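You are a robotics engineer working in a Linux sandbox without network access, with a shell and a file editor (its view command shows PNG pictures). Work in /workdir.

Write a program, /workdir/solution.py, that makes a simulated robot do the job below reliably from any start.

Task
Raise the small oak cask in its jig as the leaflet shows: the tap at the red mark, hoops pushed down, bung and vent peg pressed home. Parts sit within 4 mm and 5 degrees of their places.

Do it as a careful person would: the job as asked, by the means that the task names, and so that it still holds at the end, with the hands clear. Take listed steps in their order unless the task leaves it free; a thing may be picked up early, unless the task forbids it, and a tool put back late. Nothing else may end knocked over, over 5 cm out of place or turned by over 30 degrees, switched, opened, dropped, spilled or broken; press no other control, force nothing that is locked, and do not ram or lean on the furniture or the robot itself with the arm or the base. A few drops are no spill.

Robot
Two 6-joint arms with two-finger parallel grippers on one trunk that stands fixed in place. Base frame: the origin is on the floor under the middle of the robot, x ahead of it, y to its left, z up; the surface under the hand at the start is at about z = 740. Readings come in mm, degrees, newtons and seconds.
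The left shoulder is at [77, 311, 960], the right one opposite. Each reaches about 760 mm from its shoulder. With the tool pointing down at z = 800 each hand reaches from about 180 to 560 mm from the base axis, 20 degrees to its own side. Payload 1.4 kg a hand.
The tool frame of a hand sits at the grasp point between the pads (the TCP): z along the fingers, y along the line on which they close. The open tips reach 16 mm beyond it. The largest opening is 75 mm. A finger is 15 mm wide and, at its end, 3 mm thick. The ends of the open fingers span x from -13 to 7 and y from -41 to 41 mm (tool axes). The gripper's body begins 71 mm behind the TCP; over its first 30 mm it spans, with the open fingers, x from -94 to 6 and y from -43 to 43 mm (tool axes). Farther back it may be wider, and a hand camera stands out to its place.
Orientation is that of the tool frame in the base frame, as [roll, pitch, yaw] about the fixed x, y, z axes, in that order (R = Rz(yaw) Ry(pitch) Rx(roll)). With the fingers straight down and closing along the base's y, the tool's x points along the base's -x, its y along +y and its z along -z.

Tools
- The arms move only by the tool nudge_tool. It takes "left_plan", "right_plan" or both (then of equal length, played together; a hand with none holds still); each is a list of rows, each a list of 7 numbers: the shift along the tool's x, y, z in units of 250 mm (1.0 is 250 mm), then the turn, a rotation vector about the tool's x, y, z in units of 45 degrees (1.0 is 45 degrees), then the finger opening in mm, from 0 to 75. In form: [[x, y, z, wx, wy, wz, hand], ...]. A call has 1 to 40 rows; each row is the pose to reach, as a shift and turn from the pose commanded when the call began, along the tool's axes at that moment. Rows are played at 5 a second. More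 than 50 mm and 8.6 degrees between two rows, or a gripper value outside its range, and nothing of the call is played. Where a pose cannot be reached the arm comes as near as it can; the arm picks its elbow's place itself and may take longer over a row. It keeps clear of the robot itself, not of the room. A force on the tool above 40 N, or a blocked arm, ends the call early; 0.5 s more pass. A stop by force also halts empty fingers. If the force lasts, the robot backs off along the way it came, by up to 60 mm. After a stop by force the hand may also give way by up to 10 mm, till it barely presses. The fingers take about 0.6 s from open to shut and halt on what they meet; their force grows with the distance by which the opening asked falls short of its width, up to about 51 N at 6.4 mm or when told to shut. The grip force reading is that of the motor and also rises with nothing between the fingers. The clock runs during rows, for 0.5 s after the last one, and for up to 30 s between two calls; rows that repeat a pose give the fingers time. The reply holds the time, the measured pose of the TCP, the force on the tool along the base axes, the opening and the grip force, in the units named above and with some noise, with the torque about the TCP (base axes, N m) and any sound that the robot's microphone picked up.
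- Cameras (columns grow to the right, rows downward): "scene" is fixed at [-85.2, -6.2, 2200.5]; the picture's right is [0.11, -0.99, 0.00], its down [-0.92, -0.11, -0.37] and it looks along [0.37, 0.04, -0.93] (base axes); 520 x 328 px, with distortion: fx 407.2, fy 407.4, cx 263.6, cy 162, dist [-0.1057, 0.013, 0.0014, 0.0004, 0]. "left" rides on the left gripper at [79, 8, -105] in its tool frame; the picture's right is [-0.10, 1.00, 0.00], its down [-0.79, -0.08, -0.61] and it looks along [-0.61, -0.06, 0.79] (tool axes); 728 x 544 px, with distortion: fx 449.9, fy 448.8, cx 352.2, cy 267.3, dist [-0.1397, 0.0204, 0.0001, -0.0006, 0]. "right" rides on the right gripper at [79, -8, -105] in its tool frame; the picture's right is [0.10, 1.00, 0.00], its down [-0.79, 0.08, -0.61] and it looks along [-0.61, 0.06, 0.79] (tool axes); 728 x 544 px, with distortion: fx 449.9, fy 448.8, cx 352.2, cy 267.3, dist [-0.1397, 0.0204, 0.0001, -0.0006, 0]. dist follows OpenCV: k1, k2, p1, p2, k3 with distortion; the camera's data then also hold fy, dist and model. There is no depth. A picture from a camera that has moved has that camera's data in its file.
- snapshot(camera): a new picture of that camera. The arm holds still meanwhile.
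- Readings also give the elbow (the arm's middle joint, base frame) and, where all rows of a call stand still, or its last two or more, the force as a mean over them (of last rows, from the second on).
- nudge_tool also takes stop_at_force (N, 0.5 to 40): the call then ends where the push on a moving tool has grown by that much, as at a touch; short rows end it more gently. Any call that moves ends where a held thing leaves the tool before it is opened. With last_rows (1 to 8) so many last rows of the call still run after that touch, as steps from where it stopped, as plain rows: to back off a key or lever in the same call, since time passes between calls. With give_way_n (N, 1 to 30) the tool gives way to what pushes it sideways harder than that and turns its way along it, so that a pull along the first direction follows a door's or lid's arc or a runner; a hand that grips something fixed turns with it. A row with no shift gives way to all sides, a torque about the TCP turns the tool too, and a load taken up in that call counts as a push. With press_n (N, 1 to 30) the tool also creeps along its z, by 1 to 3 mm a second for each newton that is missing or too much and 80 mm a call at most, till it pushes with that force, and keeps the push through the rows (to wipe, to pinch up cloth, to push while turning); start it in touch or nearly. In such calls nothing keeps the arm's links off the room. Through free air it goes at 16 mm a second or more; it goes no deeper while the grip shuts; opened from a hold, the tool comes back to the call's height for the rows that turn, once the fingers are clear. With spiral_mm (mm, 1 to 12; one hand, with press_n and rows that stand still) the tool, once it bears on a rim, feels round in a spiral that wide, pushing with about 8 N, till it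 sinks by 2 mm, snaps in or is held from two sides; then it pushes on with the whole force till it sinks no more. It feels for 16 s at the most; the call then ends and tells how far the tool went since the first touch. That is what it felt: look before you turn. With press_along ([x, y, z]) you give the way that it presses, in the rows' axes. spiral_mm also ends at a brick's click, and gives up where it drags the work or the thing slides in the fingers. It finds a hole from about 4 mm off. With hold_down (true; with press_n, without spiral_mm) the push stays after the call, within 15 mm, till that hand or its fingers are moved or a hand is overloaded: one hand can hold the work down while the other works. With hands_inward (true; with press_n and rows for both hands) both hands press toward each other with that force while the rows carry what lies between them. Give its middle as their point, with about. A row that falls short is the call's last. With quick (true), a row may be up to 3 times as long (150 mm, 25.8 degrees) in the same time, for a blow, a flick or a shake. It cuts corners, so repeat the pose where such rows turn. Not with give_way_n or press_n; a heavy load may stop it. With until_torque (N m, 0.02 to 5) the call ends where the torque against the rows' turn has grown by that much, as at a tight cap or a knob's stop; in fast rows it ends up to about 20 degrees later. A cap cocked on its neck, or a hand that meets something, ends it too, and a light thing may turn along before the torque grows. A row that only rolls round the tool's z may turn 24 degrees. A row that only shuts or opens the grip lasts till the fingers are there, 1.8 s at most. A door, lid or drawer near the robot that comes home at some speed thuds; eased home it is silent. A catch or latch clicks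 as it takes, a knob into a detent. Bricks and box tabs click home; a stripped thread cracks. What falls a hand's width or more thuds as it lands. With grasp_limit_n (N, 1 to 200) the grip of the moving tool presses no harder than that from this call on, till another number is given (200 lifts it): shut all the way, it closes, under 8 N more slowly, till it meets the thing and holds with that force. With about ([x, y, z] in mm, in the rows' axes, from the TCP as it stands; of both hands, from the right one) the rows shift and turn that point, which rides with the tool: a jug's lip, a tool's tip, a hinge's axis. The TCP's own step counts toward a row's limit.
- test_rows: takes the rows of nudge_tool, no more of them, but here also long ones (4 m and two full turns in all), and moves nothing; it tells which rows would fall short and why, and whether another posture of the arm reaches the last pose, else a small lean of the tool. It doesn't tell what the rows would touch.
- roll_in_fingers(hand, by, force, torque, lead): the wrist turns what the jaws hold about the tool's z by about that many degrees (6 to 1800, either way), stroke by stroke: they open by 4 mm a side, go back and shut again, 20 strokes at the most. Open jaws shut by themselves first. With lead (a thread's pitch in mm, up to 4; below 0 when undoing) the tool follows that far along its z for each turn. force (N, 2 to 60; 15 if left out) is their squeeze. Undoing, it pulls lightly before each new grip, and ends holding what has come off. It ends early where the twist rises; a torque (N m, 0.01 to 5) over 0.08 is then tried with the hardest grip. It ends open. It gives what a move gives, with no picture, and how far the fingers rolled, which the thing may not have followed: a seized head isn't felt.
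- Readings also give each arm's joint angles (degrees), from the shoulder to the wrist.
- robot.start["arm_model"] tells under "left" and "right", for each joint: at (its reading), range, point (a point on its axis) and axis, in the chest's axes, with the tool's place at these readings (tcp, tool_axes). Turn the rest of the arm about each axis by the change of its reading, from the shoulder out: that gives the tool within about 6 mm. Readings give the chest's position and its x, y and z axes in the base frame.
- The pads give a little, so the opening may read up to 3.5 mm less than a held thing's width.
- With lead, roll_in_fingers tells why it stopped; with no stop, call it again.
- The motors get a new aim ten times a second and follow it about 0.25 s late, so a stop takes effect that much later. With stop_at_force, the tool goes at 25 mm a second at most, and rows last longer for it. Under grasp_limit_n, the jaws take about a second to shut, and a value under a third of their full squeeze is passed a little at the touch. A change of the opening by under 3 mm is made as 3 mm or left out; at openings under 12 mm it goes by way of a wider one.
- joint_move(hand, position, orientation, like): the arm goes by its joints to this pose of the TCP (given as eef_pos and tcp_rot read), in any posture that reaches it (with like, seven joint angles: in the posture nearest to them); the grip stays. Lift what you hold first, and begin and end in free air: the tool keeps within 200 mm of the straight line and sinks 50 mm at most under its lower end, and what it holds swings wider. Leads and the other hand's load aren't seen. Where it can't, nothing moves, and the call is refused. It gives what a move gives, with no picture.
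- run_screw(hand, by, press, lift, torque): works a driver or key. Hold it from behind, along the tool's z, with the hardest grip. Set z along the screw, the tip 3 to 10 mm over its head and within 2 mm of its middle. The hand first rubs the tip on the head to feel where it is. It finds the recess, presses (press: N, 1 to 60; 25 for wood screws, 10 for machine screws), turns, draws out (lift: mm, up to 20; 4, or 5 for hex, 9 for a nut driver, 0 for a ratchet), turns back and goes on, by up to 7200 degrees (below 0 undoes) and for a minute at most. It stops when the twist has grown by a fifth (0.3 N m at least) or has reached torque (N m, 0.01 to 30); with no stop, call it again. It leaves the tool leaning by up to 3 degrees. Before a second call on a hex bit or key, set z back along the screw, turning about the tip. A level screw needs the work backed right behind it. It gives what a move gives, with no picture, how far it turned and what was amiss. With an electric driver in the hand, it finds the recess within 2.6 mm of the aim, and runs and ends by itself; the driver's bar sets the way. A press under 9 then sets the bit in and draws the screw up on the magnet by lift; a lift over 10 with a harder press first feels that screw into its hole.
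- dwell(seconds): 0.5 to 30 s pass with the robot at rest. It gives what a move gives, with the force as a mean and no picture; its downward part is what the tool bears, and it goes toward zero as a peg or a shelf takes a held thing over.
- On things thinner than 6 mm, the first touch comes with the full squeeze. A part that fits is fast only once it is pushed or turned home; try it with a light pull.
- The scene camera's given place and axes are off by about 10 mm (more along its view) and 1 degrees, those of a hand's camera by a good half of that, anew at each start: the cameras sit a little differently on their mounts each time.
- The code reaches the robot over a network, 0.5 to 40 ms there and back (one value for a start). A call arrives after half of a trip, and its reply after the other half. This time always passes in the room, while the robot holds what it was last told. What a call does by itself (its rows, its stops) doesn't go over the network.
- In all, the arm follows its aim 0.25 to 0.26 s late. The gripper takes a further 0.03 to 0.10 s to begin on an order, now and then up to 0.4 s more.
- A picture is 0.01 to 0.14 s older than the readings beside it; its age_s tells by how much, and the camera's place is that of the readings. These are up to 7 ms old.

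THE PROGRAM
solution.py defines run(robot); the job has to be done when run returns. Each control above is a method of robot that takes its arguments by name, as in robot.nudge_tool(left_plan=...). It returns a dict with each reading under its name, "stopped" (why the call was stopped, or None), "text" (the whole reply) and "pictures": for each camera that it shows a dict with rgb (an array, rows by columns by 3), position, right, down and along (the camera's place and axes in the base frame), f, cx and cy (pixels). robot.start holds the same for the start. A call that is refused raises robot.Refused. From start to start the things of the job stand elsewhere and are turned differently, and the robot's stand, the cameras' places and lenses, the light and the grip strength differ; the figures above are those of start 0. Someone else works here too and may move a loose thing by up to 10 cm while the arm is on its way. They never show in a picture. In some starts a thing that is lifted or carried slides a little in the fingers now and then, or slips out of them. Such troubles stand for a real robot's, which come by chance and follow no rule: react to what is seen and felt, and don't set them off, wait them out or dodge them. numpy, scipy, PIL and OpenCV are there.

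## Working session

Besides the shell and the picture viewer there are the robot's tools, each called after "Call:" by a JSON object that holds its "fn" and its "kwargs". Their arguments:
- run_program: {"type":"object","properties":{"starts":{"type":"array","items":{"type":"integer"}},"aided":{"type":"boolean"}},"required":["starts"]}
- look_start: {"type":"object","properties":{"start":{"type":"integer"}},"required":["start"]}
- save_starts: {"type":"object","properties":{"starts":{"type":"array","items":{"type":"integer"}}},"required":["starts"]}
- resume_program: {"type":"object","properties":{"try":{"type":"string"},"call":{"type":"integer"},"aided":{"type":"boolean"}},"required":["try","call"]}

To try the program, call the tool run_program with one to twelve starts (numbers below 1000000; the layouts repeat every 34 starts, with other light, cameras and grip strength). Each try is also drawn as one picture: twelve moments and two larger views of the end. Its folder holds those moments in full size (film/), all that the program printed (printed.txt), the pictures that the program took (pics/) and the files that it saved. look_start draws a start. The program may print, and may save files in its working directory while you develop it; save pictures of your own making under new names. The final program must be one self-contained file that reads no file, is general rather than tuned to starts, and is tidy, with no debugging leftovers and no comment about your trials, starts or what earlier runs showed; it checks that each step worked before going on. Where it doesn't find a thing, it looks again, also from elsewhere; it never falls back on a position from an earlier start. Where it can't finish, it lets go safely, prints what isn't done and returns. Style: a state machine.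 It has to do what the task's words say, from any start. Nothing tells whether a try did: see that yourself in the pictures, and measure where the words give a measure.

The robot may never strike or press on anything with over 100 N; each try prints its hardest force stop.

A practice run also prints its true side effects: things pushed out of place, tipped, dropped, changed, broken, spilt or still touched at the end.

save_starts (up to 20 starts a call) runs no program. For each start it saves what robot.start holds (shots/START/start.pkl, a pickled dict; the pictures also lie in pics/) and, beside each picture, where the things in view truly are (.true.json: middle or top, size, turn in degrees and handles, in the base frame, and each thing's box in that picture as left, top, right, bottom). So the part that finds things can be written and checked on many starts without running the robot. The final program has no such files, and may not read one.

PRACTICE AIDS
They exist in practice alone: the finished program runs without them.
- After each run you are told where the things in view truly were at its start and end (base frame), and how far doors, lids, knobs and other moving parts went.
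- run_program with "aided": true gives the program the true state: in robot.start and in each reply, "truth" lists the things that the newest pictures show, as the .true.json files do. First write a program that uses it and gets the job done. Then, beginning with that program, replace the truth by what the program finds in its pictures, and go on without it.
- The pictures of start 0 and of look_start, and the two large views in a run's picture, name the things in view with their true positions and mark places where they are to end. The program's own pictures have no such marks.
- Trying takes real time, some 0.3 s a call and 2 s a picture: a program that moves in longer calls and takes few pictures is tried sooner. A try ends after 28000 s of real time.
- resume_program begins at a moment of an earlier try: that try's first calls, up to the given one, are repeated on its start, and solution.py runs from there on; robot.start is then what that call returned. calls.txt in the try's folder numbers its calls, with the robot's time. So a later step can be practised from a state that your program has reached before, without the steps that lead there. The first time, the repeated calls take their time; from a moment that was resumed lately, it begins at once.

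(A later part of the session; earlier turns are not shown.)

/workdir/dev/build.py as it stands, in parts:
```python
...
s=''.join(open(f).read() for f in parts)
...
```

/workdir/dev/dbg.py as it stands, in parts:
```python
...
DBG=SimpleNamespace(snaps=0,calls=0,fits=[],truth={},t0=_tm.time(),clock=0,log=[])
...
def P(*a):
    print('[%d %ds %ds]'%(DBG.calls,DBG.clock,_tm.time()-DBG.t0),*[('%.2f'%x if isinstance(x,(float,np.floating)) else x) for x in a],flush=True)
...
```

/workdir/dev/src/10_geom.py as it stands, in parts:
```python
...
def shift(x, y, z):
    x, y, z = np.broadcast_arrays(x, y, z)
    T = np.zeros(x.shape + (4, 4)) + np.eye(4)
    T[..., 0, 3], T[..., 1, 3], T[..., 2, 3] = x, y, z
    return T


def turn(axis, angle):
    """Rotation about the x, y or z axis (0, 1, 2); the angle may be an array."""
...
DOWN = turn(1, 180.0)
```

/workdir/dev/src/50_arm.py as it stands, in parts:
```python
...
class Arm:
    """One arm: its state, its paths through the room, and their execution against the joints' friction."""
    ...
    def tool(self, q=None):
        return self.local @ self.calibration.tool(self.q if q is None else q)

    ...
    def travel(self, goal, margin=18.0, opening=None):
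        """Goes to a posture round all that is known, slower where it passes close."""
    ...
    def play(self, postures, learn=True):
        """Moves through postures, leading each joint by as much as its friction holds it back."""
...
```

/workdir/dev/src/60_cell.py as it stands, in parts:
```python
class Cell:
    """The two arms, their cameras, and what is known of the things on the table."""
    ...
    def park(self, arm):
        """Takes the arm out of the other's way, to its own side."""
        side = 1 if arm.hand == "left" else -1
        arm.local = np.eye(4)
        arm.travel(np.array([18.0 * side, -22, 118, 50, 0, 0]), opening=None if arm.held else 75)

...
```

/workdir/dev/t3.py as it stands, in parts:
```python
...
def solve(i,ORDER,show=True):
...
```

```bash
cd /workdir/dev; for f in dbg.py surv.py exp2.py exp3.py exp4.py build.py core.py off.py show.py world.py lay.py t2.py t3.py t4.py; do echo "#### $f"; cat $f; done
```

```text
#### dbg.py
# ---- practice only
import pickle as _pk, time as _tm, sys as _sys, traceback as _tb
np.set_printoptions(precision=1,suppress=True,linewidth=200)
DBG=SimpleNamespace(snaps=0,calls=0,fits=[],truth={},t0=_tm.time(),clock=0,log=[])
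SHAPES={k:v for k,v in list(globals().items()) if isinstance(v,Shape)}
def P(*a):
    print('[%d %ds %ds]'%(DBG.calls,DBG.clock,_tm.time()-DBG.t0),*[('%.2f'%x if isinstance(x,(float,np.floating)) else x) for x in a],flush=True)
class Rec:
    def __init__(s,r): s._r=r; s.start=r.start; s.Refused=r.Refused; [p.__setitem__('id','000_'+c) for c,p in (r.start.get('pictures') or {}).items()]; DBG.truth=r.start.get('truth',[])
    def __getattr__(s,n):
        f=getattr(s._r,n)
        def g(**k):
            r=f(**k); DBG.calls+=1; DBG.clock=r.get('clock',DBG.clock)
            for c,p in (r.get('pictures') or {}).items(): p['id']='%03d_%s'%(DBG.calls,c); p['k']=DBG.snaps; DBG.snaps+=1
            if r.get('truth'): DBG.truth=r['truth']
            if r.get('stopped') or any(w in r['text'] for w in ('short','sound','heard','reach','click','thud')): P('REPLY',n,r.get('stopped'),[l for l in r['text'].split('\n') if not l.startswith(('left_','right_','chest','clock'))])
            if 'clock' in r and 'left_eef_pos' in r: DBG.last=r
            return r
        return g
_vinit=View.__init__
def _vi(s,picture,at,hand=None):
    _vinit(s,picture,at,hand); s.meta={k:v for k,v in picture.items() if k!='rgb'}
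View.__init__=_vi
def _sh(sh):
    for k,v in SHAPES.items():
        if v is sh: return k
    return ('raw',sh.planes,sh.kinds,sh.tubes,sh.edges,sh.corners)
_fit=fit
def fit(views,bodies,scene,loose,coarse=()):
    ids={}; B=[]
    def ref(b):
        if b not in ids: ids[b]=len(B); B.append([b,b.pose.copy()])
        return ids[b]
    rec=dict(call=DBG.calls,by=_sys._getframe(1).f_code.co_name,views=[(v.meta,v.pose.copy(),v.hand,[ref(b) for b in scene(v)]) for v in views],bodies=[ref(b) for b in bodies])
    key=lambda t:('v',views.index(t)) if isinstance(t,View) else ('b',ref(t))
    rec['loose']=[([key(t) for t in l.seats if not isinstance(t,View) or t in views],l.sigma,l.frame,l in coarse) for l in loose]
    r=_fit(views,bodies,scene,loose,coarse)
    rec['B']=[(b.name,_sh(b.shape),p,b.pose.copy()) for b,p in B]; rec['after']=[v.pose.copy() for v in views]; rec['res']=[vars(r[b]) for b in bodies]
    DBG.fits.append(rec)
    if rec['by'] not in QUIET: P(' fit#%d'%(len(DBG.fits)-1),rec['by'],[v.meta['id'] for v in views][:3],' '.join('%s %.2f/%.2f/%d'%(b.name,r[b].share,r[b].faint,r[b].count) for b in bodies if r[b].count),*[l.state*l.sigma for l in loose[:4]])
    return r
QUIET={'sight_fingers','sight_jig','refine'}
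def guarded(f):
    def run(robot):
        try: f(Rec(robot))
        except BaseException: _tb.print_exc(file=_sys.stdout)
        _pk.dump((DBG.fits,DBG.log),open('fits.pkl','wb'))
    return run
import io as _io, glob as _gl
def _glob_ids():
    G={k:v for k,v in globals().items() if isinstance(v,(Shape,Pinch,type)) and not k.startswith('_') and getattr(v,'__module__',None)==Shape.__module__}
    G.update({'PIN%d'%i:p for i,p in enumerate(PINCHES.values())}); return G
def ckpt(tag,obj,robot):
    G={id(v):k for k,v in _glob_ids().items()}
    class K(_pk.Pickler):
        def persistent_id(s,o): return 'ROBOT' if o is robot else G.get(id(o))
    f=_io.BytesIO(); K(f).dump(obj)
    key=(round(DBG.last['clock'],1),tuple(np.round(DBG.last['left_eef_pos'],1)),tuple(np.round(DBG.last['right_eef_pos'],1)))
    _pk.dump((key,DBG.calls,f.getvalue()),open('ckpt_%04d.pkl'%DBG.calls,'wb')); P('CKPT',tag)
def restore(robot):
    st=robot.start
    if not st.get('clock'): return None
    G=_glob_ids(); best=None
    for f in _gl.glob('/workdir/runs/*/ckpt_*.pkl'):
        key,calls,data=_pk.load(open(f,'rb')); d=abs(key[0]-st['clock'])/20+norm(np.subtract(key[1],st['left_eef_pos']))+norm(np.subtract(key[2],st['right_eef_pos']))
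        if best is None or d<best[0]: best=(d,f,calls,data)
    class U(_pk.Unpickler):
        def persistent_load(s,k): return robot if k=='ROBOT' else G[k]
    DBG.calls=best[2]; DBG.last=st; P('RESUME',best[1],best[0]); return U(_io.BytesIO(best[3])).load()
def truth(name,near=None):
    T=[t for t in DBG.truth if name in t['name']]
    return T if near is None else min(T,key=lambda t:norm(np.subtract(t['centre'],near)),default=None)
def ut(T): return untwist(T)
#### surv.py
def survey(cell):
    views=[]
    for arm in cell.arms.values():
        v=cell.view_of(arm,cell.robot.start['pictures'][arm.hand]); cell.sight_fingers(v); views.append(v)
        arm.calibration.update(np.eye(4),np.zeros(3))
    for arm in sorted(cell.arms.values(),key=lambda a:-a.tool()[2,3]): cell.park(arm)
    for arm,spots in ((cell.arms['left'],[(430,400),(660,420),(660,120),(500,90)]),(cell.arms['right'],[(440,-380),(660,-250),(400,-130),(600,-30)])):
        for x,y in spots:
            Q=cell.viewpoints(arm,np.array([x,y,750.]),(300,420),(45,88))
            cams=arm.tool(Q)@arm.calibration.mount()
            steep=unit(cams[:,:3,3]-[x,y,750])[:,2]
            arm.travel(Q[np.argmax(steep-np.abs(Q[:,5])/300-np.abs(Q[:,4])/300)],25); views.append(cell.look(arm))
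        if 'jig' not in cell.bodies:
            at=cell.sight_jig(views[-1]); cell.add('jig',JIG,at)
        cell.jig_free=arm.hand=='left'
        views+=cell.calibrate(arm,(280,380),6 if arm.hand=='left' else 4)
        P(arm.hand,'jig',untwist(cell.bodies['jig'].pose),np.round(arm.calibration.values,2).tolist(),arm.calibration.misfit)
        cell.park(arm)
    cell.renew(views)
    P(find_rack(cell,views,'rack 1'),find_rack(cell,views,'rack 2'),find_tap(cell,views),[find_flat(cell,views,n,s) for n,s in (('iron 1',IRON),('iron 2',IRON),('copper',COPPER),('bottom',BOTTOM),('head',HEAD))],find_tray(cell,views))
    find_leaflet(cell,views); cell.fences.remove(cell.unseen); cell.note(cell.robot.dwell(seconds=0.5))
    if cell.bodies['iron 1'].pose[1,3]>cell.bodies['iron 2'].pose[1,3]:
        a,b=cell.bodies['iron 1'],cell.bodies['iron 2']; a.pose,b.pose=b.pose,a.pose
#### exp2.py
@guarded
def run(robot):
    cell=restore(robot)
    if cell is None:
        cell=Cell(robot); survey(cell); ckpt('surveyed',cell,robot)
    jig=cell.bodies['jig']; hoop=cell.bodies['iron 1']
    m=plan_move(cell,hoop,PINCHES[IRON],jig.pose@shift(0,0,14)@AROUND); arm=m.arm
    P(arm.hand,ut(m.grasp),m.cost)
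    o=pick(cell,m); P('picked',arm.width,ut(m.hold@arm.grip),o.doubt)
    goal=lambda h:raised(m.target,h)@inv(arm.grip)
    arm.travel(arm.solve(goal(30))[0])
    for h in (17,):
        o=observe(cell,[arm],[jig],[(hoop,[1.5,1.5,1.5,2,2,2],np.eye(4))]); P('local',ut(inv(arm.calibration.tool(arm.q))@arm.tool()),'grip',ut(m.hold@arm.grip),o.doubt)
        arm.slide(goal(h),5); P(arm.settle(goal(h),0.8,arm.grip[:3,3]))
    o=observe(cell,[arm],[jig],[(hoop,[1.5,1.5,1.5,2,2,2],np.eye(4))]); P('hoop in jig',ut(inv(jig.pose)@hoop.pose))
    m.target=shift(0,2.5,0)@m.target
    arm.slide(goal(-3),3); P('down',ut(inv(jig.pose)@hoop.pose),arm.force)
    arm.take(None); arm.set_opening(10); arm.slide(raised(arm.tool(),35),5)
    o=observe(cell,[arm],[jig],[(hoop,[1.5,1.5,1.5,2,2,0],np.eye(4))]); P('hoop in jig',ut(inv(jig.pose)@hoop.pose))
    ckpt('hoop',cell,robot)
    # stiffness
    T=jig.pose@shift(-15,0,28)@turn(2,-25)@DOWN@turn(1,-20)@shift(-4,0,-15.8)
    arm.travel(arm.solve(raised(T,30))[0],opening=0); arm.slide(raised(T,-2),3); q0=arm.command.copy(); Tc=arm.kinematics.tool(q0)
    for d in (0,5,10,20,30,45,60,45,30,15,0):
        arm.send([arm.kinematics.solve(raised(Tc,-d))[0]]*3); r=cell.note(robot.dwell(seconds=0.7))
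        J=arm.kinematics.jacobian(arm.q); J[:3]/=1000; tau=J.T@np.r_[arm.force,r['left_moment']]
        P(d,'tip',apply(inv(jig.pose)@arm.tool(),[4,0,15.8]),'F',arm.force,'M',np.round(r['left_moment'],2).tolist(),'dq',np.round(arm.command-arm.q,2).tolist(),'tau',np.round(tau,2).tolist())
    arm.slide(raised(T,40),5)
#### exp3.py
@guarded
def run(robot):
    cell=restore(robot)
    jig=cell.bodies['jig']; hoop=cell.bodies['iron 1']; b=cell.bodies['bottom']; hoop.pose=jig.pose@shift(0,0,15)
    TG=jig.pose@shift(0,0,28.5)@turn(2,[90,-90])
    m=plan_move(cell,b,PINCHES[BOTTOM],TG); arm=m.arm
    P(arm.hand,ut(m.grasp),ut(inv(m.grasp)@m.hold),m.cost)
    o=pick(cell,m); P('picked',arm.width,ut(m.hold@arm.grip),o.doubt)
    T=bring(arm,m.pinch,TG)
    for h in (14,9):
        o=observe(cell,[arm],[jig,hoop],[(b,[1.5,1.5,1.5,2,2,2],np.eye(4))]); P('local',ut(inv(arm.calibration.tool(arm.q))@arm.tool()),'grip',ut(m.hold@arm.grip),o.doubt,'rel',ut(inv(T)@b.pose))
        steer(arm,raised(T,h)); P('rel',ut(inv(T)@b.pose))
    arm.slide(raised(T,-3)@inv(arm.grip),3); P('down',ut(inv(T)@b.pose),arm.force)
    c=arm.command.copy()
    for f in (4,10,0):
        arm.send([c+arm.deflection(-f*UP,arm.grip[:3,3])]*4); P(f,ut(inv(T)@b.pose),arm.force)
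    arm.take(None); arm.set_opening(26); arm.slide(raised(arm.tool(),35),5)
    o=observe(cell,[arm],[jig,hoop],[(b,[1.5,1.5,1.5,2,2,2],np.eye(4))]); P('in jig',ut(inv(T)@b.pose),truth('bottom'))
    ckpt('bottom',cell,robot)
    s=[s for s in cell.staves() if s.shape is TAP_STAVE][0]; TG=(jig.pose@shift(0,0,15)@turn(2,180))[None]
    m=plan_move(cell,s,BY_FACES,TG); arm=m.arm; P(arm.hand,ut(m.grasp),m.cost)
    o=pick(cell,m); P('picked',arm.width,ut(m.hold@arm.grip),o.doubt)
    T=bring(arm,m.pinch,TG); ckpt('held',(cell,m,T),robot)
    other=cell.other(arm); V=[]
    for yaw,el,z,dist in ((0,(20,45),20,(170,260)),(0,(20,50),130,(130,220)),(60,(20,45),20,(170,260)),(60,(20,50),130,(130,220)),(-50,(20,45),20,(170,260)),(-50,(20,50),130,(130,220))):
        g=raised(T,40)@shift(58,0,0)@turn(2,yaw)@shift(-58,0,0)@inv(arm.grip); q,room=arm.solve(g)
        if room<3: P('no',yaw); continue
        if arm.gaps(q[None])[0]<12: cell.park(other)
        arm.travel(q)
        Q=cell.viewpoints(other,apply(s.pose,[58,0,z]),dist,el,20000,200); Q=Q[other.gaps(Q)>8] if len(Q) else Q
        if not len(Q): P('none',yaw,z); continue
        eye=apply(inv(s.pose),(other.tool(Q)@other.calibration.mount())[:,:3,3])-[58,0,z]
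        for want in (-90,0,90):
            d=np.abs(wrap(np.abs(heading(eye))-abs(want))) if want==0 else np.abs(wrap(heading(eye)-want))
            if d.min()<30:
                other.travel(Q[np.argmin(d+norm(eye)/10)]); observe(cell,[other],[],[(s,[3,3,3,1,1,1],np.eye(4))]); P(yaw,z,want,d.min())
#### exp4.py
FOOT=np.array([57.6,0,0])
def rel(T,s): 
    D=inv(T)@s.pose; return np.r_[apply(D,FOOT)-FOOT,ut(D)[3:]]
def put_stave(cell,m,off=(2.5,0)):
    arm,s=m.arm,m.body; other=cell.other(arm); jig=cell.bodies['jig']; anchors=[jig,cell.bodies['iron 1'],cell.bodies['bottom']]
    pick(cell,m); P('picked',arm.width)
    T=bring(cell,arm,m.pinch,m.target[None])
    planned=arm.solve(np.array([raised(T,h)@inv(arm.grip) for h in (0,45)]))[0]
    pts=np.r_[apply(s.pose,[(58,y,z) for y in (-17,17) for z in (0,5,60,120)]),apply(T,[(66,y,18) for y in (-25,0,25)])]
    watch(cell,other,pts,[s],planned); P('watching',apply(inv(T)@other.tool()@other.calibration.mount(),[0,0,0]))
    for h,sig in ((27,[3,3,3,1,1,1.5]),(25,[1.2,1.2,1.2,.5,.5,.7])):
        o=observe(cell,[other],anchors,[(s,sig,shift(58,0,60))]); P('seen',rel(T,s),o.doubt)
        steer(arm,T@shift(*off,h),FOOT); P('steered',rel(T,s))
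    o=observe(cell,[other],anchors,[(s,sig,shift(58,0,60))]); P('seen',rel(T,s))
    point=apply(arm.grip,FOOT); R=T[:3,:3]
    def lean(h,force,rows=3):
        q=arm.solve(T@shift(0,off[1],h)@inv(arm.grip))[0]; c=q+arm.deflection(R@force,point)
        arm.send([arm.command+(c-arm.command)*k/rows for k in range(1,rows+1)]+[c]); P('lean',h,force,rel(T,s),R.T@arm.force)
    arm.slide(T@shift(*off,17)@inv(arm.grip),3,learn=False); P('touch',rel(T,s),R.T@arm.force)
    lean(17,[-1,0,-1]); lean(15,[-2,0,-1.5]); o=observe(cell,[other],anchors,[(s,sig,shift(58,0,60))]); P('seen',rel(T,s))
    lean(8,[-1,0,-2]); lean(0,[0,0,-3]); lean(0,[0,0,-8]); lean(0,[0,0,0])
    o=observe(cell,[other],anchors,[(s,sig,shift(58,0,60))]); P('seen',rel(T,s))
    if rel(T,s)[2]>8: P('NOT IN'); arm.slide(raised(T,34)@inv(arm.grip),4); return False
    arm.take(None); arm.set_opening(m.pinch.width+RELEASE); arm.slide(raised(arm.tool(),34),5); s.stand=jig
    o=observe(cell,[other],anchors,[(s,[1.5,1.5,1,1,1.5,1.5],shift(58,0,10))]); P('RELEASED',rel(T,s),truth('stave',apply(T,[62,0,75])))
    return True
@guarded
def run(robot):
    cell=restore(robot); jig=cell.bodies['jig']
    for b in cell.staves(): b.stand=cell.bodies[b.name[:6]]
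    hoop=cell.bodies['iron 1']; b=cell.bodies['bottom']; hoop.pose=jig.pose@shift(0,0,15)
    if norm(b.pose[:2,3]-jig.pose[:2,3])>20:
        TG=jig.pose@shift(0,0,29)@turn(2,[90,-90])
        m=plan_move(cell,b,PINCHES[BOTTOM],TG); arm=m.arm
        pick(cell,m); observe(cell,[arm],[],[(b,[2,2,2,3,3,5],np.eye(4))]); T=bring(cell,arm,m.pinch,TG)
        for h in (14,9):
            o=observe(cell,[arm],[jig,hoop],[(b,[1.5,1.5,1.5,2,2,2],np.eye(4))]); steer(arm,raised(T,h)); P('rel',ut(inv(T)@b.pose))
        arm.slide(raised(T,-3)@inv(arm.grip),3); c=arm.command.copy()
        for f in (6,0):
            arm.send([c+arm.deflection(-f*UP,arm.grip[:3,3])]*4); P(f,ut(inv(T)@b.pose),arm.force)
        arm.take(None); arm.set_opening(26); arm.slide(raised(arm.tool(),35),5)
        o=observe(cell,[arm],[jig,hoop],[(b,[1.5,1.5,1.5,2,2,2],np.eye(4))]); P('in jig',ut(inv(T)@b.pose),truth('bottom')); b.pose=T
        ckpt('bottom',cell,robot)
    for slot in (0,4,6,3,7):
        TG=(jig.pose@shift(0,0,15)@turn(2,180+36*slot))[None]
        S=[s for s in cell.staves() if (s.shape is TAP_STAVE)==(slot==0) and s.stand is not jig]
        M=[m for m in (plan_move(cell,s,BY_FACES,TG) for s in S) if m]
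        if not M: P('no plan',slot); continue
        m=min(M,key=lambda m:m.cost); P('SLOT',slot,m.body.name,m.arm.hand,ut(m.grasp),m.cost)
        if not put_stave(cell,m): break
        ckpt('stave',cell,robot)
#### build.py
import glob,sys,os
parts=[f for f in sorted(glob.glob('/workdir/dev/src/*.py'))]
s=''.join(open(f).read() for f in parts)
for x in sys.argv[1:]: s+='\n\n'+open('/workdir/dev/'+x).read()
compile(s,'solution.py','exec'); open('/workdir/solution.py','w').write(s); print(len(s.splitlines()),'lines')
#### core.py
"""dev: load the source parts into this namespace"""
import glob as _g, os as _o, pickle, sys, time
for _f in sorted(_g.glob('/workdir/dev/src/*.py')):
    if not _o.path.basename(_f).startswith('99'): exec(compile(open(_f).read(),_f,'exec'))
np.set_printoptions(precision=2,suppress=True,linewidth=220)
sys.path.insert(0,'/workdir/dev')
from sheet import sheet, gam
def overlay(view,bodies,scene,scale=1,crop=None,g=0.7,meas=True):
    im=gam(view.rgb[:,:,::-1],g); im=cv2.resize(im,None,fx=scale,fy=scale,interpolation=cv2.INTER_CUBIC); P=[]
    for b in bodies:
        e=expect(view,b,scene)
        if len(e.points)<2: continue
        measure(e,5); w=shares(e.offset,e.strength,1.2).sum(1); P.append(e.pixels)
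        for p,ww,f in zip(e.pixels,w,e.firm):
            c=((0,255,0) if f else (255,200,0)) if ww>0.5 else ((255,0,255) if f else (0,0,255))
            cv2.circle(im,tuple((((p+0.5)*scale-0.5)*16).round().astype(int)),int(12*max(1,scale/2)),c,-1,cv2.LINE_AA,4)
    if crop and P:
        c=(np.concatenate(P).min(0)+np.concatenate(P).max(0))/2*scale
        x0=int(np.clip(c[0]-crop[0]/2,0,max(0,im.shape[1]-crop[0]))); y0=int(np.clip(c[1]-crop[1]/2,0,max(0,im.shape[0]-crop[1])))
        im=im[y0:y0+crop[1],x0:x0+crop[0]]
    return im
#### off.py
from core import *
import glob,os,json,re
SH={k:v for k,v in list(globals().items()) if isinstance(v,Shape)}
def unsh(s):
    if isinstance(s,str): return SH[s]
    o=Shape(); o.planes,o.kinds,o.tubes,o.edges=s[1:5]; o._cover(s[5]); return o
class Run:
    def __init__(s,name):
        s.dir=glob.glob('/workdir/runs/%s*'%name)[0] if not os.path.isdir('/workdir/runs/'+name) else '/workdir/runs/'+name
        s.fits,s.log=pickle.load(open(s.dir+'/fits.pkl','rb'))[:2]
        s.files=sorted([f for f in glob.glob(s.dir+'/pics/*.png') if not os.path.basename(f).startswith('000')],key=lambda f:int(os.path.basename(f).split('_')[0]))
        s.snaps=[int(l.split()[0]) for l in open(s.dir+'/calls.txt') if 'snapshot' in l]
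        ks=[v[0]['k'] for r in s.fits for v in r['views'] if 'k' in v[0]]; s.skip=len(s.files)-1-max(ks) if ks and 'RESUME' in open(s.dir+'/printed.txt').read(300) else 0
        s.start=int(s.dir.split('start')[-1].split('_')[0])
    def rgb(s,meta):
        n,c=meta['id'].split('_'); n=int(n)
        f=s.dir+'/pics/000_%s.png'%c if n==0 else s.files[meta['k']+s.skip if 'k' in meta else s.snaps.index(n)]
        return cv2.imread(f)[:,:,::-1].copy()
    def view(s,meta,at,hand): 
        v=View(dict(meta,rgb=s.rgb(meta)),at,hand); v.meta=meta; return v
    def survey(s):
        V,jig,cal=s.log[0]; st=pickle.load(open('/workdir/shots/%d/start.pkl'%(s.start%34),'rb')); cell=Cell(SimpleNamespace(start=st))
        for h,a in cell.arms.items(): a.calibration.values,a.calibration.sightings,a.calibration.mounts=cal[h]
        cell.add('jig',JIG,jig); out=[]
        for meta,at,hand,q,bl in V:
            v=s.view(meta,at,hand); v.q=q; v.fingers=hand_shape(75); v.blockers=[Body(n,unsh(x),p) for n,x,p in bl]; v.cover(cell.own_hand(v)); out.append(v)
        return cell,out
    def show(s,k,scale=1,crop=None,after=True):
        r=s.fits[k]; B=[Body(n,unsh(x),p1 if after else p0) for n,x,p0,p1 in r['B']]; out=[]
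        for (meta,at,hand,sc),at1 in zip(r['views'],r['after']):
            v=s.view(meta,at1 if after else at,hand); im=overlay(v,[B[i] for i in r['bodies']],[B[i] for i in sc],scale,crop)
            cv2.putText(im:=np.ascontiguousarray(im),'#%d %s'%(k,meta['id']),(4,34),0,0.55,(0,255,255),1,cv2.LINE_AA); out.append(im)
        return out
#### show.py
from off import *
r=Run(sys.argv[1]); ks=[]
for a in sys.argv[2:]:
    if a.startswith('-'): continue
    ks+=list(range(int(a.split(':')[0]),int(a.split(':')[1]))) if ':' in a else [int(a)]
o=dict(a[1:].split('=') for a in sys.argv[2:] if a.startswith('-'))
sc=float(o.get('s',1)); crop=tuple(map(int,o['c'].split(','))) if 'c' in o else None
ims=[im[:int(440*sc)] if not crop else im for k in ks for im in r.show(k,sc,crop,not o.get('b'))]
sheet(ims,'/workdir/pics/a.png',int(o.get('n',2)),None,float(o.get('z',1)))
#### world.py
from core import *
from lay import layout
JIGS=pickle.load(open('/workdir/dev/jigs.pkl','rb'))
def world(i):
    T=layout(i); cell=Cell(SimpleNamespace(start=pickle.load(open(f'/workdir/shots/{i}/start.pkl','rb'))))
    g=lambda n:[t for t in T if t['name']==n]
    j=JIGS[i][:2] if i not in (3,12) else (485,85)
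    cell.add('jig',JIG,on_table(*j)); cell.fences.remove(cell.unseen)
    for k,t in enumerate(sorted(g('iron hoop'),key=lambda t:t['centre'][1])): cell.add('iron %d'%(k+1),IRON,on_table(*t['centre'][:2]))
    for n,m,s in (('copper','copper hoop',COPPER),('bottom','cask bottom',BOTTOM),('head','cask head',HEAD)):
        t=g(m)[0]; cell.add(n,s,on_table(*t['centre'][:2],t['yaw']))
    t=g('rubber bung')[0]; tr=cell.add('tray',TRAY,on_table(*t['centre'][:2],t['yaw']+90,7)@inv(TRAY_SEATS['bung']))
    cell.add('bung',BUNG,tr.pose@TRAY_SEATS['bung']); cell.add('peg',PEG,tr.pose@TRAY_SEATS['peg'])
    L=[t for t in g('oak stave') if t['centre'][1]>150]; R=[t for t in g('oak stave') if t['centre'][1]<150]
    for n,S in (('rack 1',R),('rack 2',L)):
        yaw=S[0]['yaw']; c=np.mean([t['centre'][:2] for t in S],0)
        at=on_table(*c,yaw)@shift(-26*(5-len(S)),-1,0); cell.add(n,RACK,at)
        for k in range(5): cell.add(f'{n} stave {k}',TAP_STAVE if (n,k)==('rack 1',0) else STAVE,at@SOCKETS[k])
    cell.leaflet.pose=on_table(max(740,j[0]+250),0)@turn(1,12); cell.leaflet.shape=Shape().box(0,200,j[1]-230,j[1]+200,-20,330,'unknown',False)
    for a in cell.arms.values(): a.q=np.array([18.0*(1 if a.hand=='left' else -1),-22,118,50,0,0])
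    return cell
def lean(G): return np.degrees(np.arctan2(-G[2,0]*-1,-G[2,2]))
if __name__=='__main__':
  for i in range(34):
    cell=world(i); J=cell.bodies['jig'].pose; B=cell.bodies; out=[]; t=time.time()
    def go(n,targets):
        m=plan_move(cell,B[n],PINCHES[B[n].shape],targets)
        out.append('%s:%s'%(n,'--' if m is None else '%s%d(%.1f)'%(m.arm.hand[0],lean(m.grasp).round(),m.cost))); B[n].pose=targets[0]
    go('iron 1',J@shift(0,0,14)@AROUND); go('bottom',J@shift(0,0,28)@turn(2,[90,-90]))
    for k,s in enumerate(cell.staves()): s.pose=J@shift(0,0,14)@turn(2,36*k)
    go('copper',J@shift(0,0,162)@AROUND); B['copper'].pose=J@shift(0,0,104)
    go('iron 2',J@shift(0,0,160)@AROUND); B['iron 2'].pose=J@shift(0,0,144)
    go('head',J@shift(0,0,155)@AROUND); go('bung',J@shift(0,0,163)@AROUND); go('peg',J@shift(0,0,178)@AROUND)
    print(i,' '.join(out),round(time.time()-t,1))
#### lay.py
import json,glob,pickle,numpy as np
def layout(i):
    D={}
    for f in glob.glob(f'/workdir/shots/{i}/pics/*true.json'):
        for t in json.load(open(f))['things']: D[(t['name'],tuple(t['centre']))]=t
    return list(D.values())
if __name__=='__main__':
  for i in range(34):
    T=layout(i); s=pickle.load(open(f'/workdir/shots/{i}/start.pkl','rb'))
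    g=lambda n:[t for t in T if t['name']==n]
    f=lambda t,y=1:'%d,%d'%tuple(t['centre'][:2])+(',%d'%t['yaw'] if y else '')
    st=g('oak stave'); L=[t for t in st if t['centre'][1]>150]
    print(i,np.round(s['chest position']).astype(int),'tap',*map(f,g('tap stave')),'L',len(L),*([np.mean([t['centre'][:2] for t in L],0).round().astype(int),L[0]['yaw']] if L else []),'| ir',*[f(t,0) for t in g('iron hoop')],'bo',*map(f,g('cask bottom')),'he',*[f(t,0) for t in g('cask head')],'cu',*[f(t,0) for t in g('copper hoop')],'bu',*map(f,g('rubber bung')),set(t['name'] for t in T)-{'tap stave','oak stave','iron hoop','cask bottom','cask head','copper hoop','rubber bung'} or '')
#### t2.py
from world import *
ORDER=[0,5,4,6,3,7,2,8,1,9]
def hover(filled,slot):
    before,after=(slot-1)%10 in filled,(slot+1)%10 in filled
    return np.array([(4,10,24)[before+after],10*(before-after),32.])
for i in range(34):
    cell=world(i); J=cell.bodies['jig'].pose; B=cell.bodies; t=time.time()
    B['iron 1'].pose=J@shift(0,0,15); B['bottom'].pose=J@shift(0,0,29)@turn(2,90)
    S=cell.staves(); pin=BY_FACES
    pk={h:np.array([rate(a,s.pose@pin.poses,pin.opening,pin.lift)+pin.costs for s in S]) for h,a in cell.arms.items()}
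    pl={h:np.zeros((10,len(pin.poses))) for h in HANDS}; filled=[]
    for slot in ORDER:
        T=J@shift(0,0,15)@turn(2,180+36*slot)
        for h,a in cell.arms.items(): pl[h][slot]=rate(a,T@pin.holds,pin.width+RELEASE,T[:3,:3]@hover(filled,slot),[],0.3)
        cell.add('p%d'%slot,STAVE if slot else TAP_STAVE,T); filled.append(slot)
    C={h:(pk[h][:,None]+pl[h][None]).min(2) for h in HANDS}
    M=np.minimum(np.minimum(C['left'],C['right']),99); M[1:,0]=199; M[0,1:]=199
    from scipy.optimize import linear_sum_assignment as lsa
    a,b=lsa(M.T)
    print(i,int(J[0,3]),' '.join('%d:%s%d(%.0f)'%(sl,'LR'[int(C['right'][s,sl]<C['left'][s,sl])],s,M[s,sl]) if M[s,sl]<99 else '%d:-----'%sl for sl,s in zip(a,b)),'| L',''.join(str(k) for k in range(10) if np.isfinite(pl['left'][k]).any()),'R',''.join(str(k) for k in range(10) if np.isfinite(pl['right'][k]).any()),'| pickL',''.join(str(k) for k in range(10) if np.isfinite(pk['left'][k]).any()),'R',''.join(str(k) for k in range(10) if np.isfinite(pk['right'][k]).any()),round(time.time()-t,1))
#### t3.py
from world import *
from scipy.optimize import linear_sum_assignment as lsa
def hover(filled,slot):
    before,after=(slot-1)%10 in filled,(slot+1)%10 in filled
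    return np.array([(0,8,22)[before+after],8*(before-after),30.])
WAYS=[(h,p) for h in HANDS for p in (BY_FACES,BY_SIDES)]
def solve(i,ORDER,show=True):
    cell=world(i); J=cell.bodies['jig'].pose; B=cell.bodies; t=time.time()
    B['iron 1'].pose=J@shift(0,0,15); B['bottom'].pose=J@shift(0,0,29)@turn(2,90)
    S=cell.staves(); SL=J@shift(0,0,15)@turn(2,180+36*np.arange(10))
    pk=[np.array([rate(cell.arms[h],s.pose@p.poses,p.opening,p.lift)+p.costs for s in S]) for h,p in WAYS]
    M=np.full((10,10),99.); how={}; filled=[]
    for slot in ORDER:
        free=[k for k in range(10) if k not in filled]
        pl=[np.array([rate(cell.arms[h],SL[k]@p.holds,p.width+RELEASE,SL[k][:3,:3]@hover(filled,k),[],0.3) for k in free]) for h,p in WAYS]
        tk=[np.array([rate(cell.arms[h],SL[k]@p.poses,p.width+12,p.lift,[],0.3)+p.costs for k in free]) for h,p in WAYS]
        first=np.array([(a[:,None]+b[None]).min(2) for a,b in zip(pk,pl)]); hop=np.array([(a[:,None]+b[None]).min(2) for a,b in zip(tk,pl)])+4
        j=free.index(slot); f=first.min(0); g=hop.min(0)
        nm=lambda w:'LR'[w//2]+'fs'[w%2]
        for s in range(10):
            opts=[(f[s,j],nm(first[:,s,j].argmin()))]
            for m in range(len(free)):
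                if m==j: continue
                opts.append((f[s,m]+g[m,j],nm(first[:,s,m].argmin())+'>%d'%free[m]+nm(hop[:,m,j].argmin())))
                for n in range(len(free)):
                    if n!=j and n!=m: opts.append((f[s,m]+g[m,n]+g[n,j],nm(first[:,s,m].argmin())+'>%d'%free[m]+nm(hop[:,m,n].argmin())+'>%d'%free[n]+nm(hop[:,n,j].argmin())))
            c,how[s,slot]=min(opts); M[s,slot]=min(c,99)
        cell.add('p%d'%slot,STAVE if slot else TAP_STAVE,SL[slot]); filled.append(slot)
    M[1:,0]=199; M[0,1:]=199
    a,b=lsa(M.T); A=dict(zip(a,b))
    print(i,int(J[0,3]),' '.join('%d:%d%s(%.0f)'%(sl,A[sl],how[A[sl],sl],M[A[sl],sl]) if M[A[sl],sl]<99 else '%d:-----'%sl for sl in ORDER),round(time.time()-t,1))
if __name__=='__main__':
  for i in range(34): solve(i,[0,5,4,6,7,8,9,1,3,2])
#### t4.py
from t3 import *
L=np.arange(-20,71,5)
def txt(c):
    c=np.isfinite(c).reshape(2,-1); return '|'.join(('%d..%d'%(L[r][0],L[r][-1]) if r.any() else '').ljust(7) for r in c)
for i in map(int,sys.argv[1:]):
    cell=world(i); J=cell.bodies['jig'].pose; B=cell.bodies; print('==',i,J[:2,3],[ (B[n].pose[:2,3],heading(B[n].pose[:,0])) for n in ('rack 1','rack 2')],[a.kinematics.base for a in cell.arms.values()])
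    B['iron 1'].pose=J@shift(0,0,15); B['bottom'].pose=J@shift(0,0,29)@turn(2,90)
    S=cell.staves(); SL=J@shift(0,0,15)@turn(2,180+36*np.arange(10))
    print(' '*8,'   '.join((h+' '+'fs'[p is BY_SIDES]).ljust(15) for h,p in WAYS))
    for k,s in enumerate(S): print('stave',k,' ','   '.join(txt(rate(cell.arms[h],s.pose@p.poses,p.opening,p.lift)) for h,p in WAYS),'  alone','   '.join(txt(rate(cell.arms[h],s.pose@p.poses,p.opening,p.lift,[x for x in S if x is not s])) for h,p in WAYS))
    cell.add('p0',TAP_STAVE,SL[0])
    for k in range(1,10): print('slot ',k,' ','   '.join(txt(rate(cell.arms[h],SL[k]@p.holds,p.width+8,30,[],0.3)) for h,p in WAYS))
```

View /workdir/runs/013_start8/pics/000_scene.png

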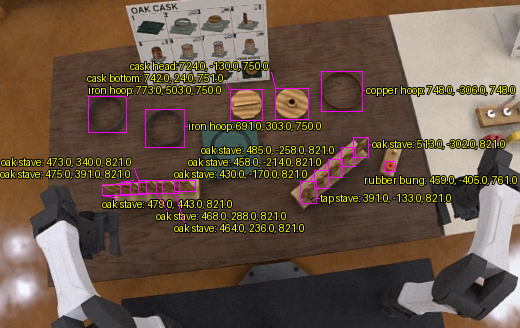

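```bash
cd /workdir; ls runs runs/012_start1 runs/013_start8 runs/013_start8/pics; cat runs/012_start1/printed.txt | head -90 | cut -c1-220
```

```text
runs:
002_start1
004_start0
005_start0
006_start0
007_start0
007_start4
008_start0
008_start1
008_start2
009_start0
009_start1
010_start0
011_start0
012_start1
013_start8

runs/012_start1:
calls.txt
ckpt_0126.pkl
ckpt_0171.pkl
ckpt_0216.pkl
ckpt_0260.pkl
ckpt_0306.pkl
ckpt_0351.pkl
film
film.png
fits.pkl
pics
printed.txt
solution.py

runs/013_start8:
pics

runs/013_start8/pics:
000_left.json
000_left.png
000_right.json
000_right.png
000_scene.json
000_scene.png
[88 0s 139s] RESUME /workdir/runs/009_start1/ckpt_0088.pkl 0.39
[91 179s 146s]  fit#0 observe ['091_left'] bottom 0.94/0.83/47 [ 0.9 -1.4  2.5  0.2 -0.1  0.5]
[97 185s 151s]  fit#1 observe ['097_left'] bottom 0.95/0.76/52 [-0.4 -0.4  0.4 -0.  -0.  -0.5]
[105 194s 161s]  fit#2 observe ['105_left'] bottom 0.91/0.75/38 [-0.6  0.  -0.   0.1  0.3 -0.3]
[108 199s 171s]  fit#3 observe ['108_left'] jig 0.94/0.71/42 iron 1 0.73/0.65/38 [-0.1  0.2 -3.3 -0.   0.2 -0.1]
[108 199s 171s]  fit#4 observe ['108_left'] jig 0.94/0.71/42 iron 1 0.73/0.65/38 bottom 0.92/0.70/44 [-0.1 -0.  -0.1 -0.1 -0.1 -0. ] [ 0.  0. -0.  0.  0. -0.]
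[112 204s 177s] rel [-0.2  0.1 14.6  0.  -0.4 -0. ]
[114 205s 179s]  fit#5 observe ['114_left'] jig 0.96/0.77/49 iron 1 0.71/0.64/35 [ 1.1  1.8 -0.2 -0.  -0.1  0.2]
[114 205s 179s]  fit#6 observe ['114_left'] jig 0.96/0.77/49 iron 1 0.71/0.64/35 bottom 0.95/0.73/45 [ 0.1 -0.   0.  -0.1  0.1  0.2] [-0.  0.  0. -0. -0.  0.]
[119 210s 186s] rel [-0.5 -0.6  9.4 -0.3 -0.2  0.1]
[121 213s 190s] 6 [ 0.4  0.4 -3.4  0.2 -0.1  0. ] [ 0.7  0.8 10.2]
[122 214s 192s] 0 [ 0.6 -0.6 -1.3  0.1  0.3 -0. ] [0.2 0.6 4.2]
[126 218s 197s]  fit#7 observe ['126_left'] jig 0.95/0.46/47 iron 1 0.83/0.85/44 [ 0.2 -0.1  0.3  0.2  0.1 -0. ]
[126 218s 197s]  fit#8 observe ['126_left'] jig 0.95/0.53/50 iron 1 0.83/0.85/44 bottom 0.96/0.78/47 [-0.7 -0.   1.5  0.1 -0.4 -0. ] [ 0. -0.  0.  0.  0. -0.]
[126 218s 197s] in jig [-0.1 -0.7  0.2  0.1 -0.  -0. ] [{'name': 'cask bottom', 'centre': [490.0, 90.0, 780.0], 'size': [110.0, 105.0, 22.0], 'yaw': -90.0, 'tilt': 0, 'foot_top_z': [769.0, 791.0]}]
[126 218s 197s] CKPT bottom
[126 218s 197s] SLOT 0 rack 1 stave 0 right [ 57.6   3.8 148.8 110.4 110.4 -29.6] 2.02
[129 226s 205s]  fit#9 observe ['129_right'] rack 1 0.69/0.00/6 rack 1 stave 0 0.80/0.38/17 rack 1 stave 1 0.45/0.58/4 [ 2.4 -1.2 -0.1 -0.4  0.6 -0.7]
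[129 226s 205s]  fit#10 observe ['129_right'] rack 1 0.67/0.00/6 rack 1 stave 0 0.84/0.48/16 rack 1 stave 1 0.46/0.57/4 [-0.2 -0.3  0.1  0.1  0.2 -0.5] [-0.   0.4 -0.3 -0.   0.  -0.2]
[133 229s 209s]  fit#11 observe ['133_right'] rack 1 0.69/0.00/5 rack 1 stave 0 0.81/0.45/14 rack 1 stave 1 0.53/0.57/6 [-0.2 -0.1 -0.3  0.1  0.1  0.1]
[133 229s 209s]  fit#12 observe ['133_right'] rack 1 0.69/0.00/5 rack 1 stave 0 0.85/0.56/19 rack 1 stave 1 0.62/0.56/6 [ 0.1 -0.8  0.1  0.1 -0.  -1.1] [ 0.5 -1.   1.   0.1  0.1  0. ]
[136 235s 216s] picked 7.60
[140 256s 245s] watching [ 216.9 -188.   131.9]
[142 257s 247s]  fit#13 observe ['142_left'] jig 0.97/0.88/87 iron 1 0.85/0.83/35 bottom 0.87/0.88/14 [ 1.4  3.  -0.8  0.   0.1  0.5]
[142 257s 247s]  fit#14 observe ['142_left'] jig 0.97/0.88/87 iron 1 0.88/0.84/34 bottom 0.87/0.88/14 rack 1 stave 0 0.94/0.77/84 [-0.1  3.8 -2.1 -0.4 -1.3  0.7] [-0. -0.  0. -0. -0.  0.]
[142 257s 247s] seen [ 0.3  0.9 33.5 -0.7 -1.3  0.8] [array([0.4, 0.5, 0.2, 0.4, 0.4, 0.3])]
[147 262s 253s] steered [ 3.5 -1.7 27.5 -0.2  0.1  0.1]
[149 263s 256s]  fit#15 observe ['149_left'] jig 0.97/0.88/87 iron 1 0.88/0.82/33 bottom 0.87/0.87/14 [-0.2 -0.  -0.  -0.   0.1 -0.1]
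[149 263s 256s]  fit#16 observe ['149_left'] jig 0.97/0.88/87 iron 1 0.90/0.81/32 bottom 0.87/0.87/14 rack 1 stave 0 0.87/0.80/83 [ 0.2  0.5 -0.4 -0.1 -0.4 -0.9] [-0. -0. -0. -0. -0.  0.]
[149 263s 256s] seen [ 4.  -1.4 27.1 -0.4 -0.3 -0.8] [array([0.4, 0.5, 0.2, 0.3, 0.3, 0.3])]
[154 268s 262s] steered [ 4.  -0.8 25.7  0.  -0.3 -0.4]
[156 269s 264s]  fit#17 observe ['156_left'] jig 0.97/0.90/87 iron 1 0.91/0.79/31 bottom 0.87/0.87/14 [-0.   0.1  0.1  0.1  0.  -0.1]
[156 269s 264s]  fit#18 observe ['156_left'] jig 0.97/0.90/87 iron 1 0.91/0.80/32 bottom 0.87/0.87/14 rack 1 stave 0 0.85/0.80/85 [-0.8  0.4  1.  -0.2 -0.1 -0.4] [ 0. -0. -0. -0. -0.  0.]
[156 269s 264s] seen [ 3.3 -0.6 26.7 -0.1 -0.4 -0.9]
[157 271s 268s] touch [ 1.4 -2.4 21.3 -0.4  0.5  0.3] [-0.   0.3 -0.1]
[158 273s 271s] lean 17 [-1, 0, -1] [-4.4  2.9 15.8  0.4  0.9 -0.1] [ 2.7  2.1 -1.3]
[159 274s 274s] lean 15 [-2, 0, -1.5] [-6.2  3.8 14.   0.6  1.  -0.1] [ 3.1  2.4 -0.6]
[161 275s 277s]  fit#19 observe ['161_left'] jig 0.97/0.89/85 iron 1 0.84/0.82/32 bottom 0.87/0.88/14 [ 0.1 -0.3  0.2 -0.  -0.  -0.1]
[161 275s 277s]  fit#20 observe ['161_left'] jig 0.97/0.89/84 iron 1 0.88/0.83/33 bottom 0.87/0.88/14 rack 1 stave 0 0.94/0.75/71 [ 2.3 -0.5  0.   0.3 -0.  -0.2] [ 0.1 -0.1 -0.1 -0.  -0.   0. ]
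[161 275s 277s] seen [-4.   3.6 14.1  0.9  0.9 -0.4]
[162 276s 280s] lean 8 [-1, 0, -2] [-2.4  4.8  5.2  1.   0.5 -0.2] [-2.4 -2.4  0.9]
[163 278s 283s] lean 0 [0, 0, -3] [ 0.5  5.8  0.5  0.9 -0.  -0.3] [-0.8 -0.1  4.1]
[164 279s 285s] lean 0 [0, 0, -8] [ 1.6  6.2 -1.   0.9 -0.2 -0.3] [0.7 1.4 8.3]
[165 280s 287s] lean 0 [0, 0, 0] [ 0.2  4.9  0.9  0.6 -0.  -0.3] [ 3.   2.2 -1.8]
[167 281s 290s]  fit#21 observe ['167_left'] jig 0.97/0.91/82 iron 1 0.85/0.77/28 bottom 0.86/0.88/13 [-0.4 -0.2 -0.1 -0.  -0.  -0. ]
[167 281s 290s]  fit#22 observe ['167_left'] jig 0.97/0.91/82 iron 1 0.86/0.69/30 bottom 0.87/0.88/14 rack 1 stave 0 0.90/0.70/63 [-1.  -0.1 -0.2 -0.1  0.   0.4] [-0.1  0.1  0.1 -0.   0.  -0.1]
[167 281s 290s] seen [-0.6  4.4  0.9  0.5 -0.   0.2]
[171 286s 297s]  fit#23 observe ['171_left'] jig 0.97/0.91/83 iron 1 0.84/0.68/29 bottom 0.86/0.88/13 [-0.  -0.1 -0.1 -0.  -0.  -0. ]
[171 286s 297s]  fit#24 observe ['171_left'] jig 0.97/0.91/82 iron 1 0.84/0.76/26 bottom 0.88/0.88/15 rack 1 stave 0 0.92/0.77/78 [ 1.8 -1.6 -0.1 -0.7  1.6  1.3] [ 0.1 -0.1 -0.1 -0.  -0.   0. ]
[171 286s 297s] RELEASED [ 0.9  2.6  0.8 -0.2  1.6  1.5] {'name': 'tap stave', 'centre': [413.0, 86.0, 830.0], 'size': [43.0, 44.0, 150.0], 'yaw': -88.0, 'tilt': 2, 'foot_top_z': [754.0, 905.0]}
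[171 286s 297s] CKPT stave
[171 286s 297s] SLOT 4 rack 1 stave 3 right [  57.6   -6.6  148.2 -104.1  104.1   37.9] 2.32
[175 305s 316s]  fit#25 observe ['175_right'] rack 1 0.84/0.00/12 rack 1 stave 2 0.68/0.63/10 rack 1 stave 3 0.66/0.60/14 rack 1 stave 4 0.88/0.53/29 [-3.1  5.4 -1.3  0.2  0.7  0.3]
[175 305s 316s]  fit#26 observe ['175_right'] rack 1 0.84/0.00/12 rack 1 stave 2 0.69/0.62/10 rack 1 stave 3 0.67/0.61/13 rack 1 stave 4 0.88/0.54/29 [ 0.1  0.4  0.  -0.3  0.5 -0.6] [-0.1  0.3  0.3  0.1 -0.1 -0. ]
[178 308s 319s]  fit#27 observe ['178_right'] rack 1 0.87/0.00/14 rack 1 stave 2 0.53/0.55/11 rack 1 stave 3 0.69/0.54/10 rack 1 stave 4 0.88/0.59/25 [ 0.2 -0.8 -0.2  0.1 -0.1 -0.1]
[178 308s 319s]  fit#28 observe ['178_right'] rack 1 0.87/0.00/14 rack 1 stave 2 0.52/0.54/11 rack 1 stave 3 0.65/0.53/11 rack 1 stave 4 0.89/0.63/26 [ 0.1 -0.1 -0.1 -0.3 -0.  -0. ] [ 0.1 -0.3 -0.2  0.  -0.  -0. ]
[183 315s 328s] picked 7.60
[185 325s 344s] watching [-287.2   23.2  130. ]
[187 326s 347s]  fit#29 observe ['187_left'] jig 0.96/0.91/83 iron 1 0.83/0.76/26 bottom 0.87/0.88/14 [ 1.2  2.8 -0.8  0.   0.1  0.3]
[187 326s 347s]  fit#30 observe ['187_left'] jig 0.97/0.90/84 iron 1 0.83/0.76/26 bottom 0.87/0.88/14 rack 1 stave 3 0.91/0.83/91 [-0.7 -4.3 -0.8  0.1 -0.6 -2.7] [ 0.  0. -0. -0. -0.  0.]
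[187 326s 347s] seen [-2.3 -7.6 34.1 -0.3 -0.4 -3.1] [array([0.9, 0.2, 0.4, 0.1, 0.9, 0.7])]
[192 331s 355s] steered [ 2.4 -1.  24.9 -0.2  0.2  0.2]
[194 332s 357s]  fit#31 observe ['194_left'] jig 0.97/0.90/84 iron 1 0.81/0.78/26 bottom 0.87/0.88/15 [-0.1  0.  -0.1  0.   0.   0. ]
[194 332s 357s]  fit#32 observe ['194_left'] jig 0.97/0.90/84 iron 1 0.81/0.78/26 bottom 0.87/0.88/15 rack 1 stave 3 0.90/0.77/82 [ 0.2  0.1 -0.4  0.1 -0.1 -0. ] [-0.  0.  0. -0.  0. -0.]
[194 332s 357s] seen [ 2.7 -0.8 24.5 -0.1  0.1  0.1] [array([0.8, 0.2, 0.4, 0.1, 0.5, 0.5])]
[199 337s 365s] steered [ 4.1  4.3 27.2  0.7 -0.5 -0.1]
[201 338s 367s]  fit#33 observe ['201_left'] jig 0.96/0.90/84 iron 1 0.81/0.77/26 bottom 0.86/0.88/13 [ 0.  -0.2  0.  -0.  -0.  -0. ]
[201 338s 368s]  fit#34 observe ['201_left'] jig 0.96/0.90/84 iron 1 0.80/0.77/25 bottom 0.86/0.88/13 rack 1 stave 3 0.88/0.78/88 [ 0.4 -0.4 -1.3 -0.1 -0.   0.3] [-0.1  0.   0.1 -0.   0.  -0. ]
[201 338s 368s] seen [ 4.5  3.9 25.9  0.6 -0.6  0.2]
[202 340s 371s] touch [ 5.2  3.2 21.1  0.8 -0.2 -0. ] [-0.9 -1.4 -0.1]
[203 342s 374s] lean 17 [-1, 0, -1] [-2.1  2.1 20.4  0.5  0.3  0.4] [ 0.2 -1.5  1.7]
[204 343s 379s] lean 15 [-2, 0, -1.5] [-9.2 -1.9 14.8 -0.2  1.3  0.5] [ 0.9 -3.8  0. ]
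[206 344s 383s]  fit#35 observe ['206_left'] jig 0.97/0.90/84 iron 1 0.86/0.77/25 bottom 0.83/0.88/18 [ 0.1  0.3  0.1 -0.  -0.   0.1]
[206 344s 383s]  fit#36 observe ['206_left'] jig 0.97/0.90/84 iron 1 0.86/0.77/25 bottom 0.83/0.88/18 rack 1 stave 3 0.89/0.80/74 [ 1.7 -0.1 -0.   0.1 -0.  -0.2] [-0.  0.  0. -0.  0. -0.]
[206 344s 383s] seen [-8.  -1.8 15.1 -0.1  1.4  0.4]
[207 345s 387s] lean 8 [-1, 0, -2] [-6.2 -1.4  8.2 -0.1  1.   0.2] [-0.3  1.3  0.2]
[208 347s 391s] lean 0 [0, 0, -3] [-3.  -2.2  0.1 -0.3  0.6 -0.2] [1.3 0.9 4.8]
[209 348s 394s] lean 0 [0, 0, -8] [-3.3 -3.5 -1.7 -0.5  0.7 -0.1] [ 0.4 -0.2  9.3]
[210 349s 397s] lean 0 [0, 0, 0] [-2.7 -0.7  1.   0.   0.5 -0. ] [0.4 0.  2. ]
[212 350s 400s]  fit#37 observe ['212_left'] jig 0.97/0.90/84 iron 1 0.86/0.78/25 bottom 0.88/0.88/16 [-0.1 -0.2 -0.  -0.  -0.  -0. ]
[212 350s 400s]  fit#38 observe ['212_left'] jig 0.97/0.90/84 iron 1 0.86/0.78/25 bottom 0.88/0.88/16 rack 1 stave 3 0.91/0.81/64 [ 0.2 -0.1 -0.8  0.2 -0.  -0.2] [-0.  0.  0. -0. -0. -0.]
[212 350s 400s] seen [-2.4 -0.6  0.2  0.2  0.5 -0.2]
[216 355s 407s]  fit#39 observe ['216_left'] jig 0.97/0.90/84 iron 1 0.86/0.78/25 bottom 0.88/0.88/16 [ 0.1 -0.1  0.   0.   0.  -0. ]
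[216 355s 407s]  fit#40 observe ['216_left'] jig 0.97/0.90/84 iron 1 0.86/0.78/25 bottom 0.88/0.88/16 rack 1 stave 3 0.92/0.75/71 [ 0.5 -0.  -0.2  0.1  0.  -0.9] [-0.  0. -0.  0.  0. -0.]
[216 355s 407s] RELEASED [-1.9 -0.6 -0.   0.3  0.5 -1.1] {'name': 'oak stave', 'centre': [541.0, 51.0, 830.0], 'size': [43.0, 17.0, 150.0], 'yaw': 54.0, 'tilt': 2, 'foot_top_z': [755.0, 905.0]}
[216 355s 407s] CKPT stave
[216 355s 407s] SLOT 6 rack 2 stave 0 left [ 57.6   2.1 149.  116.4 116.4 -20.5] 1.21
[219 364s 416s]  fit#41 observe ['219_left'] rack 2 0.82/0.00/10 rack 2 stave 0 0.84/0.63/34 rack 2 stave 1 0.57/0.71/3 [-0.4 -1.5 -2.  -0.3  0.4  0.2]
[219 364s 416s]  fit#42 observe ['219_left'] rack 2 0.82/0.00/10 rack 2 stave 0 0.85/0.61/35 rack 2 stave 1 0.58/0.66/3 [-0.2 -0.6  0.1  0.2  0.2  0.1] [ 0.3  0.4 -0.  -0.1  0.  -0.2]
[225 370s 421s]  fit#43 observe ['225_left'] rack 2 0.85/0.00/12 rack 2 stave 0 0.83/0.70/35 rack 2 stave 1 0.64/0.61/5 [-0.1 -0.6  0.2  0.   0.  -0.1]
```

```bash
cd /workdir/dev; cat > exp5.py <<'EOF'
_send=Arm.send
def send(s,commands,opening=None,**o):
    q0,c0=s.q.copy(),s.command.copy(); _send(s,commands,opening,**o)
    DBG.log.append((s.hand,s.tag,q0,c0,np.array(commands),s.q.copy(),s.force.copy(),DBG.clock))
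Arm.send=send; Arm.tag='x'
@guarded
def run(robot):
    cell=Cell(robot); rng=np.random.default_rng(int(abs(robot.start['left_eef_pos'][0])*10))
    for arm in sorted(cell.arms.values(),key=lambda a:-a.tool()[2,3]): cell.park(arm)
    for arm,side in ((cell.arms['left'],1),(cell.arms['right'],-1)):
        for x,y,lean,yaw in ((500,90,25,-30),(480,330,10,10),(570,60,45,-10)):
            T=shift(x,y*side,950)@turn(2,yaw*side)@turn(1,-lean)@turn(2,180)@DOWN@turn(2,180)
            q,room=arm.solve(T)
            if room<5: P('no',room,q); continue
            arm.tag='travel'; arm.travel(q); P(arm.hand,q,arm.q-q)
            for k in range(22):
                d=rng.choice([0,0.08,0.15,0.3,0.6,1.2],6)*rng.choice([-1,1],6)
                d=np.where(np.abs(arm.q+d-q)>2,-d,d); a=arm.q+d
                arm.tag='small'; arm.play([a]); e=arm.q-a
                if k%4==0: arm.tag='wait'; arm.send([arm.command]*5)
        arm.tag='travel'; cell.park(arm)
EOF
python build.py dbg.py exp5.py
```

```text
1599 lines
```

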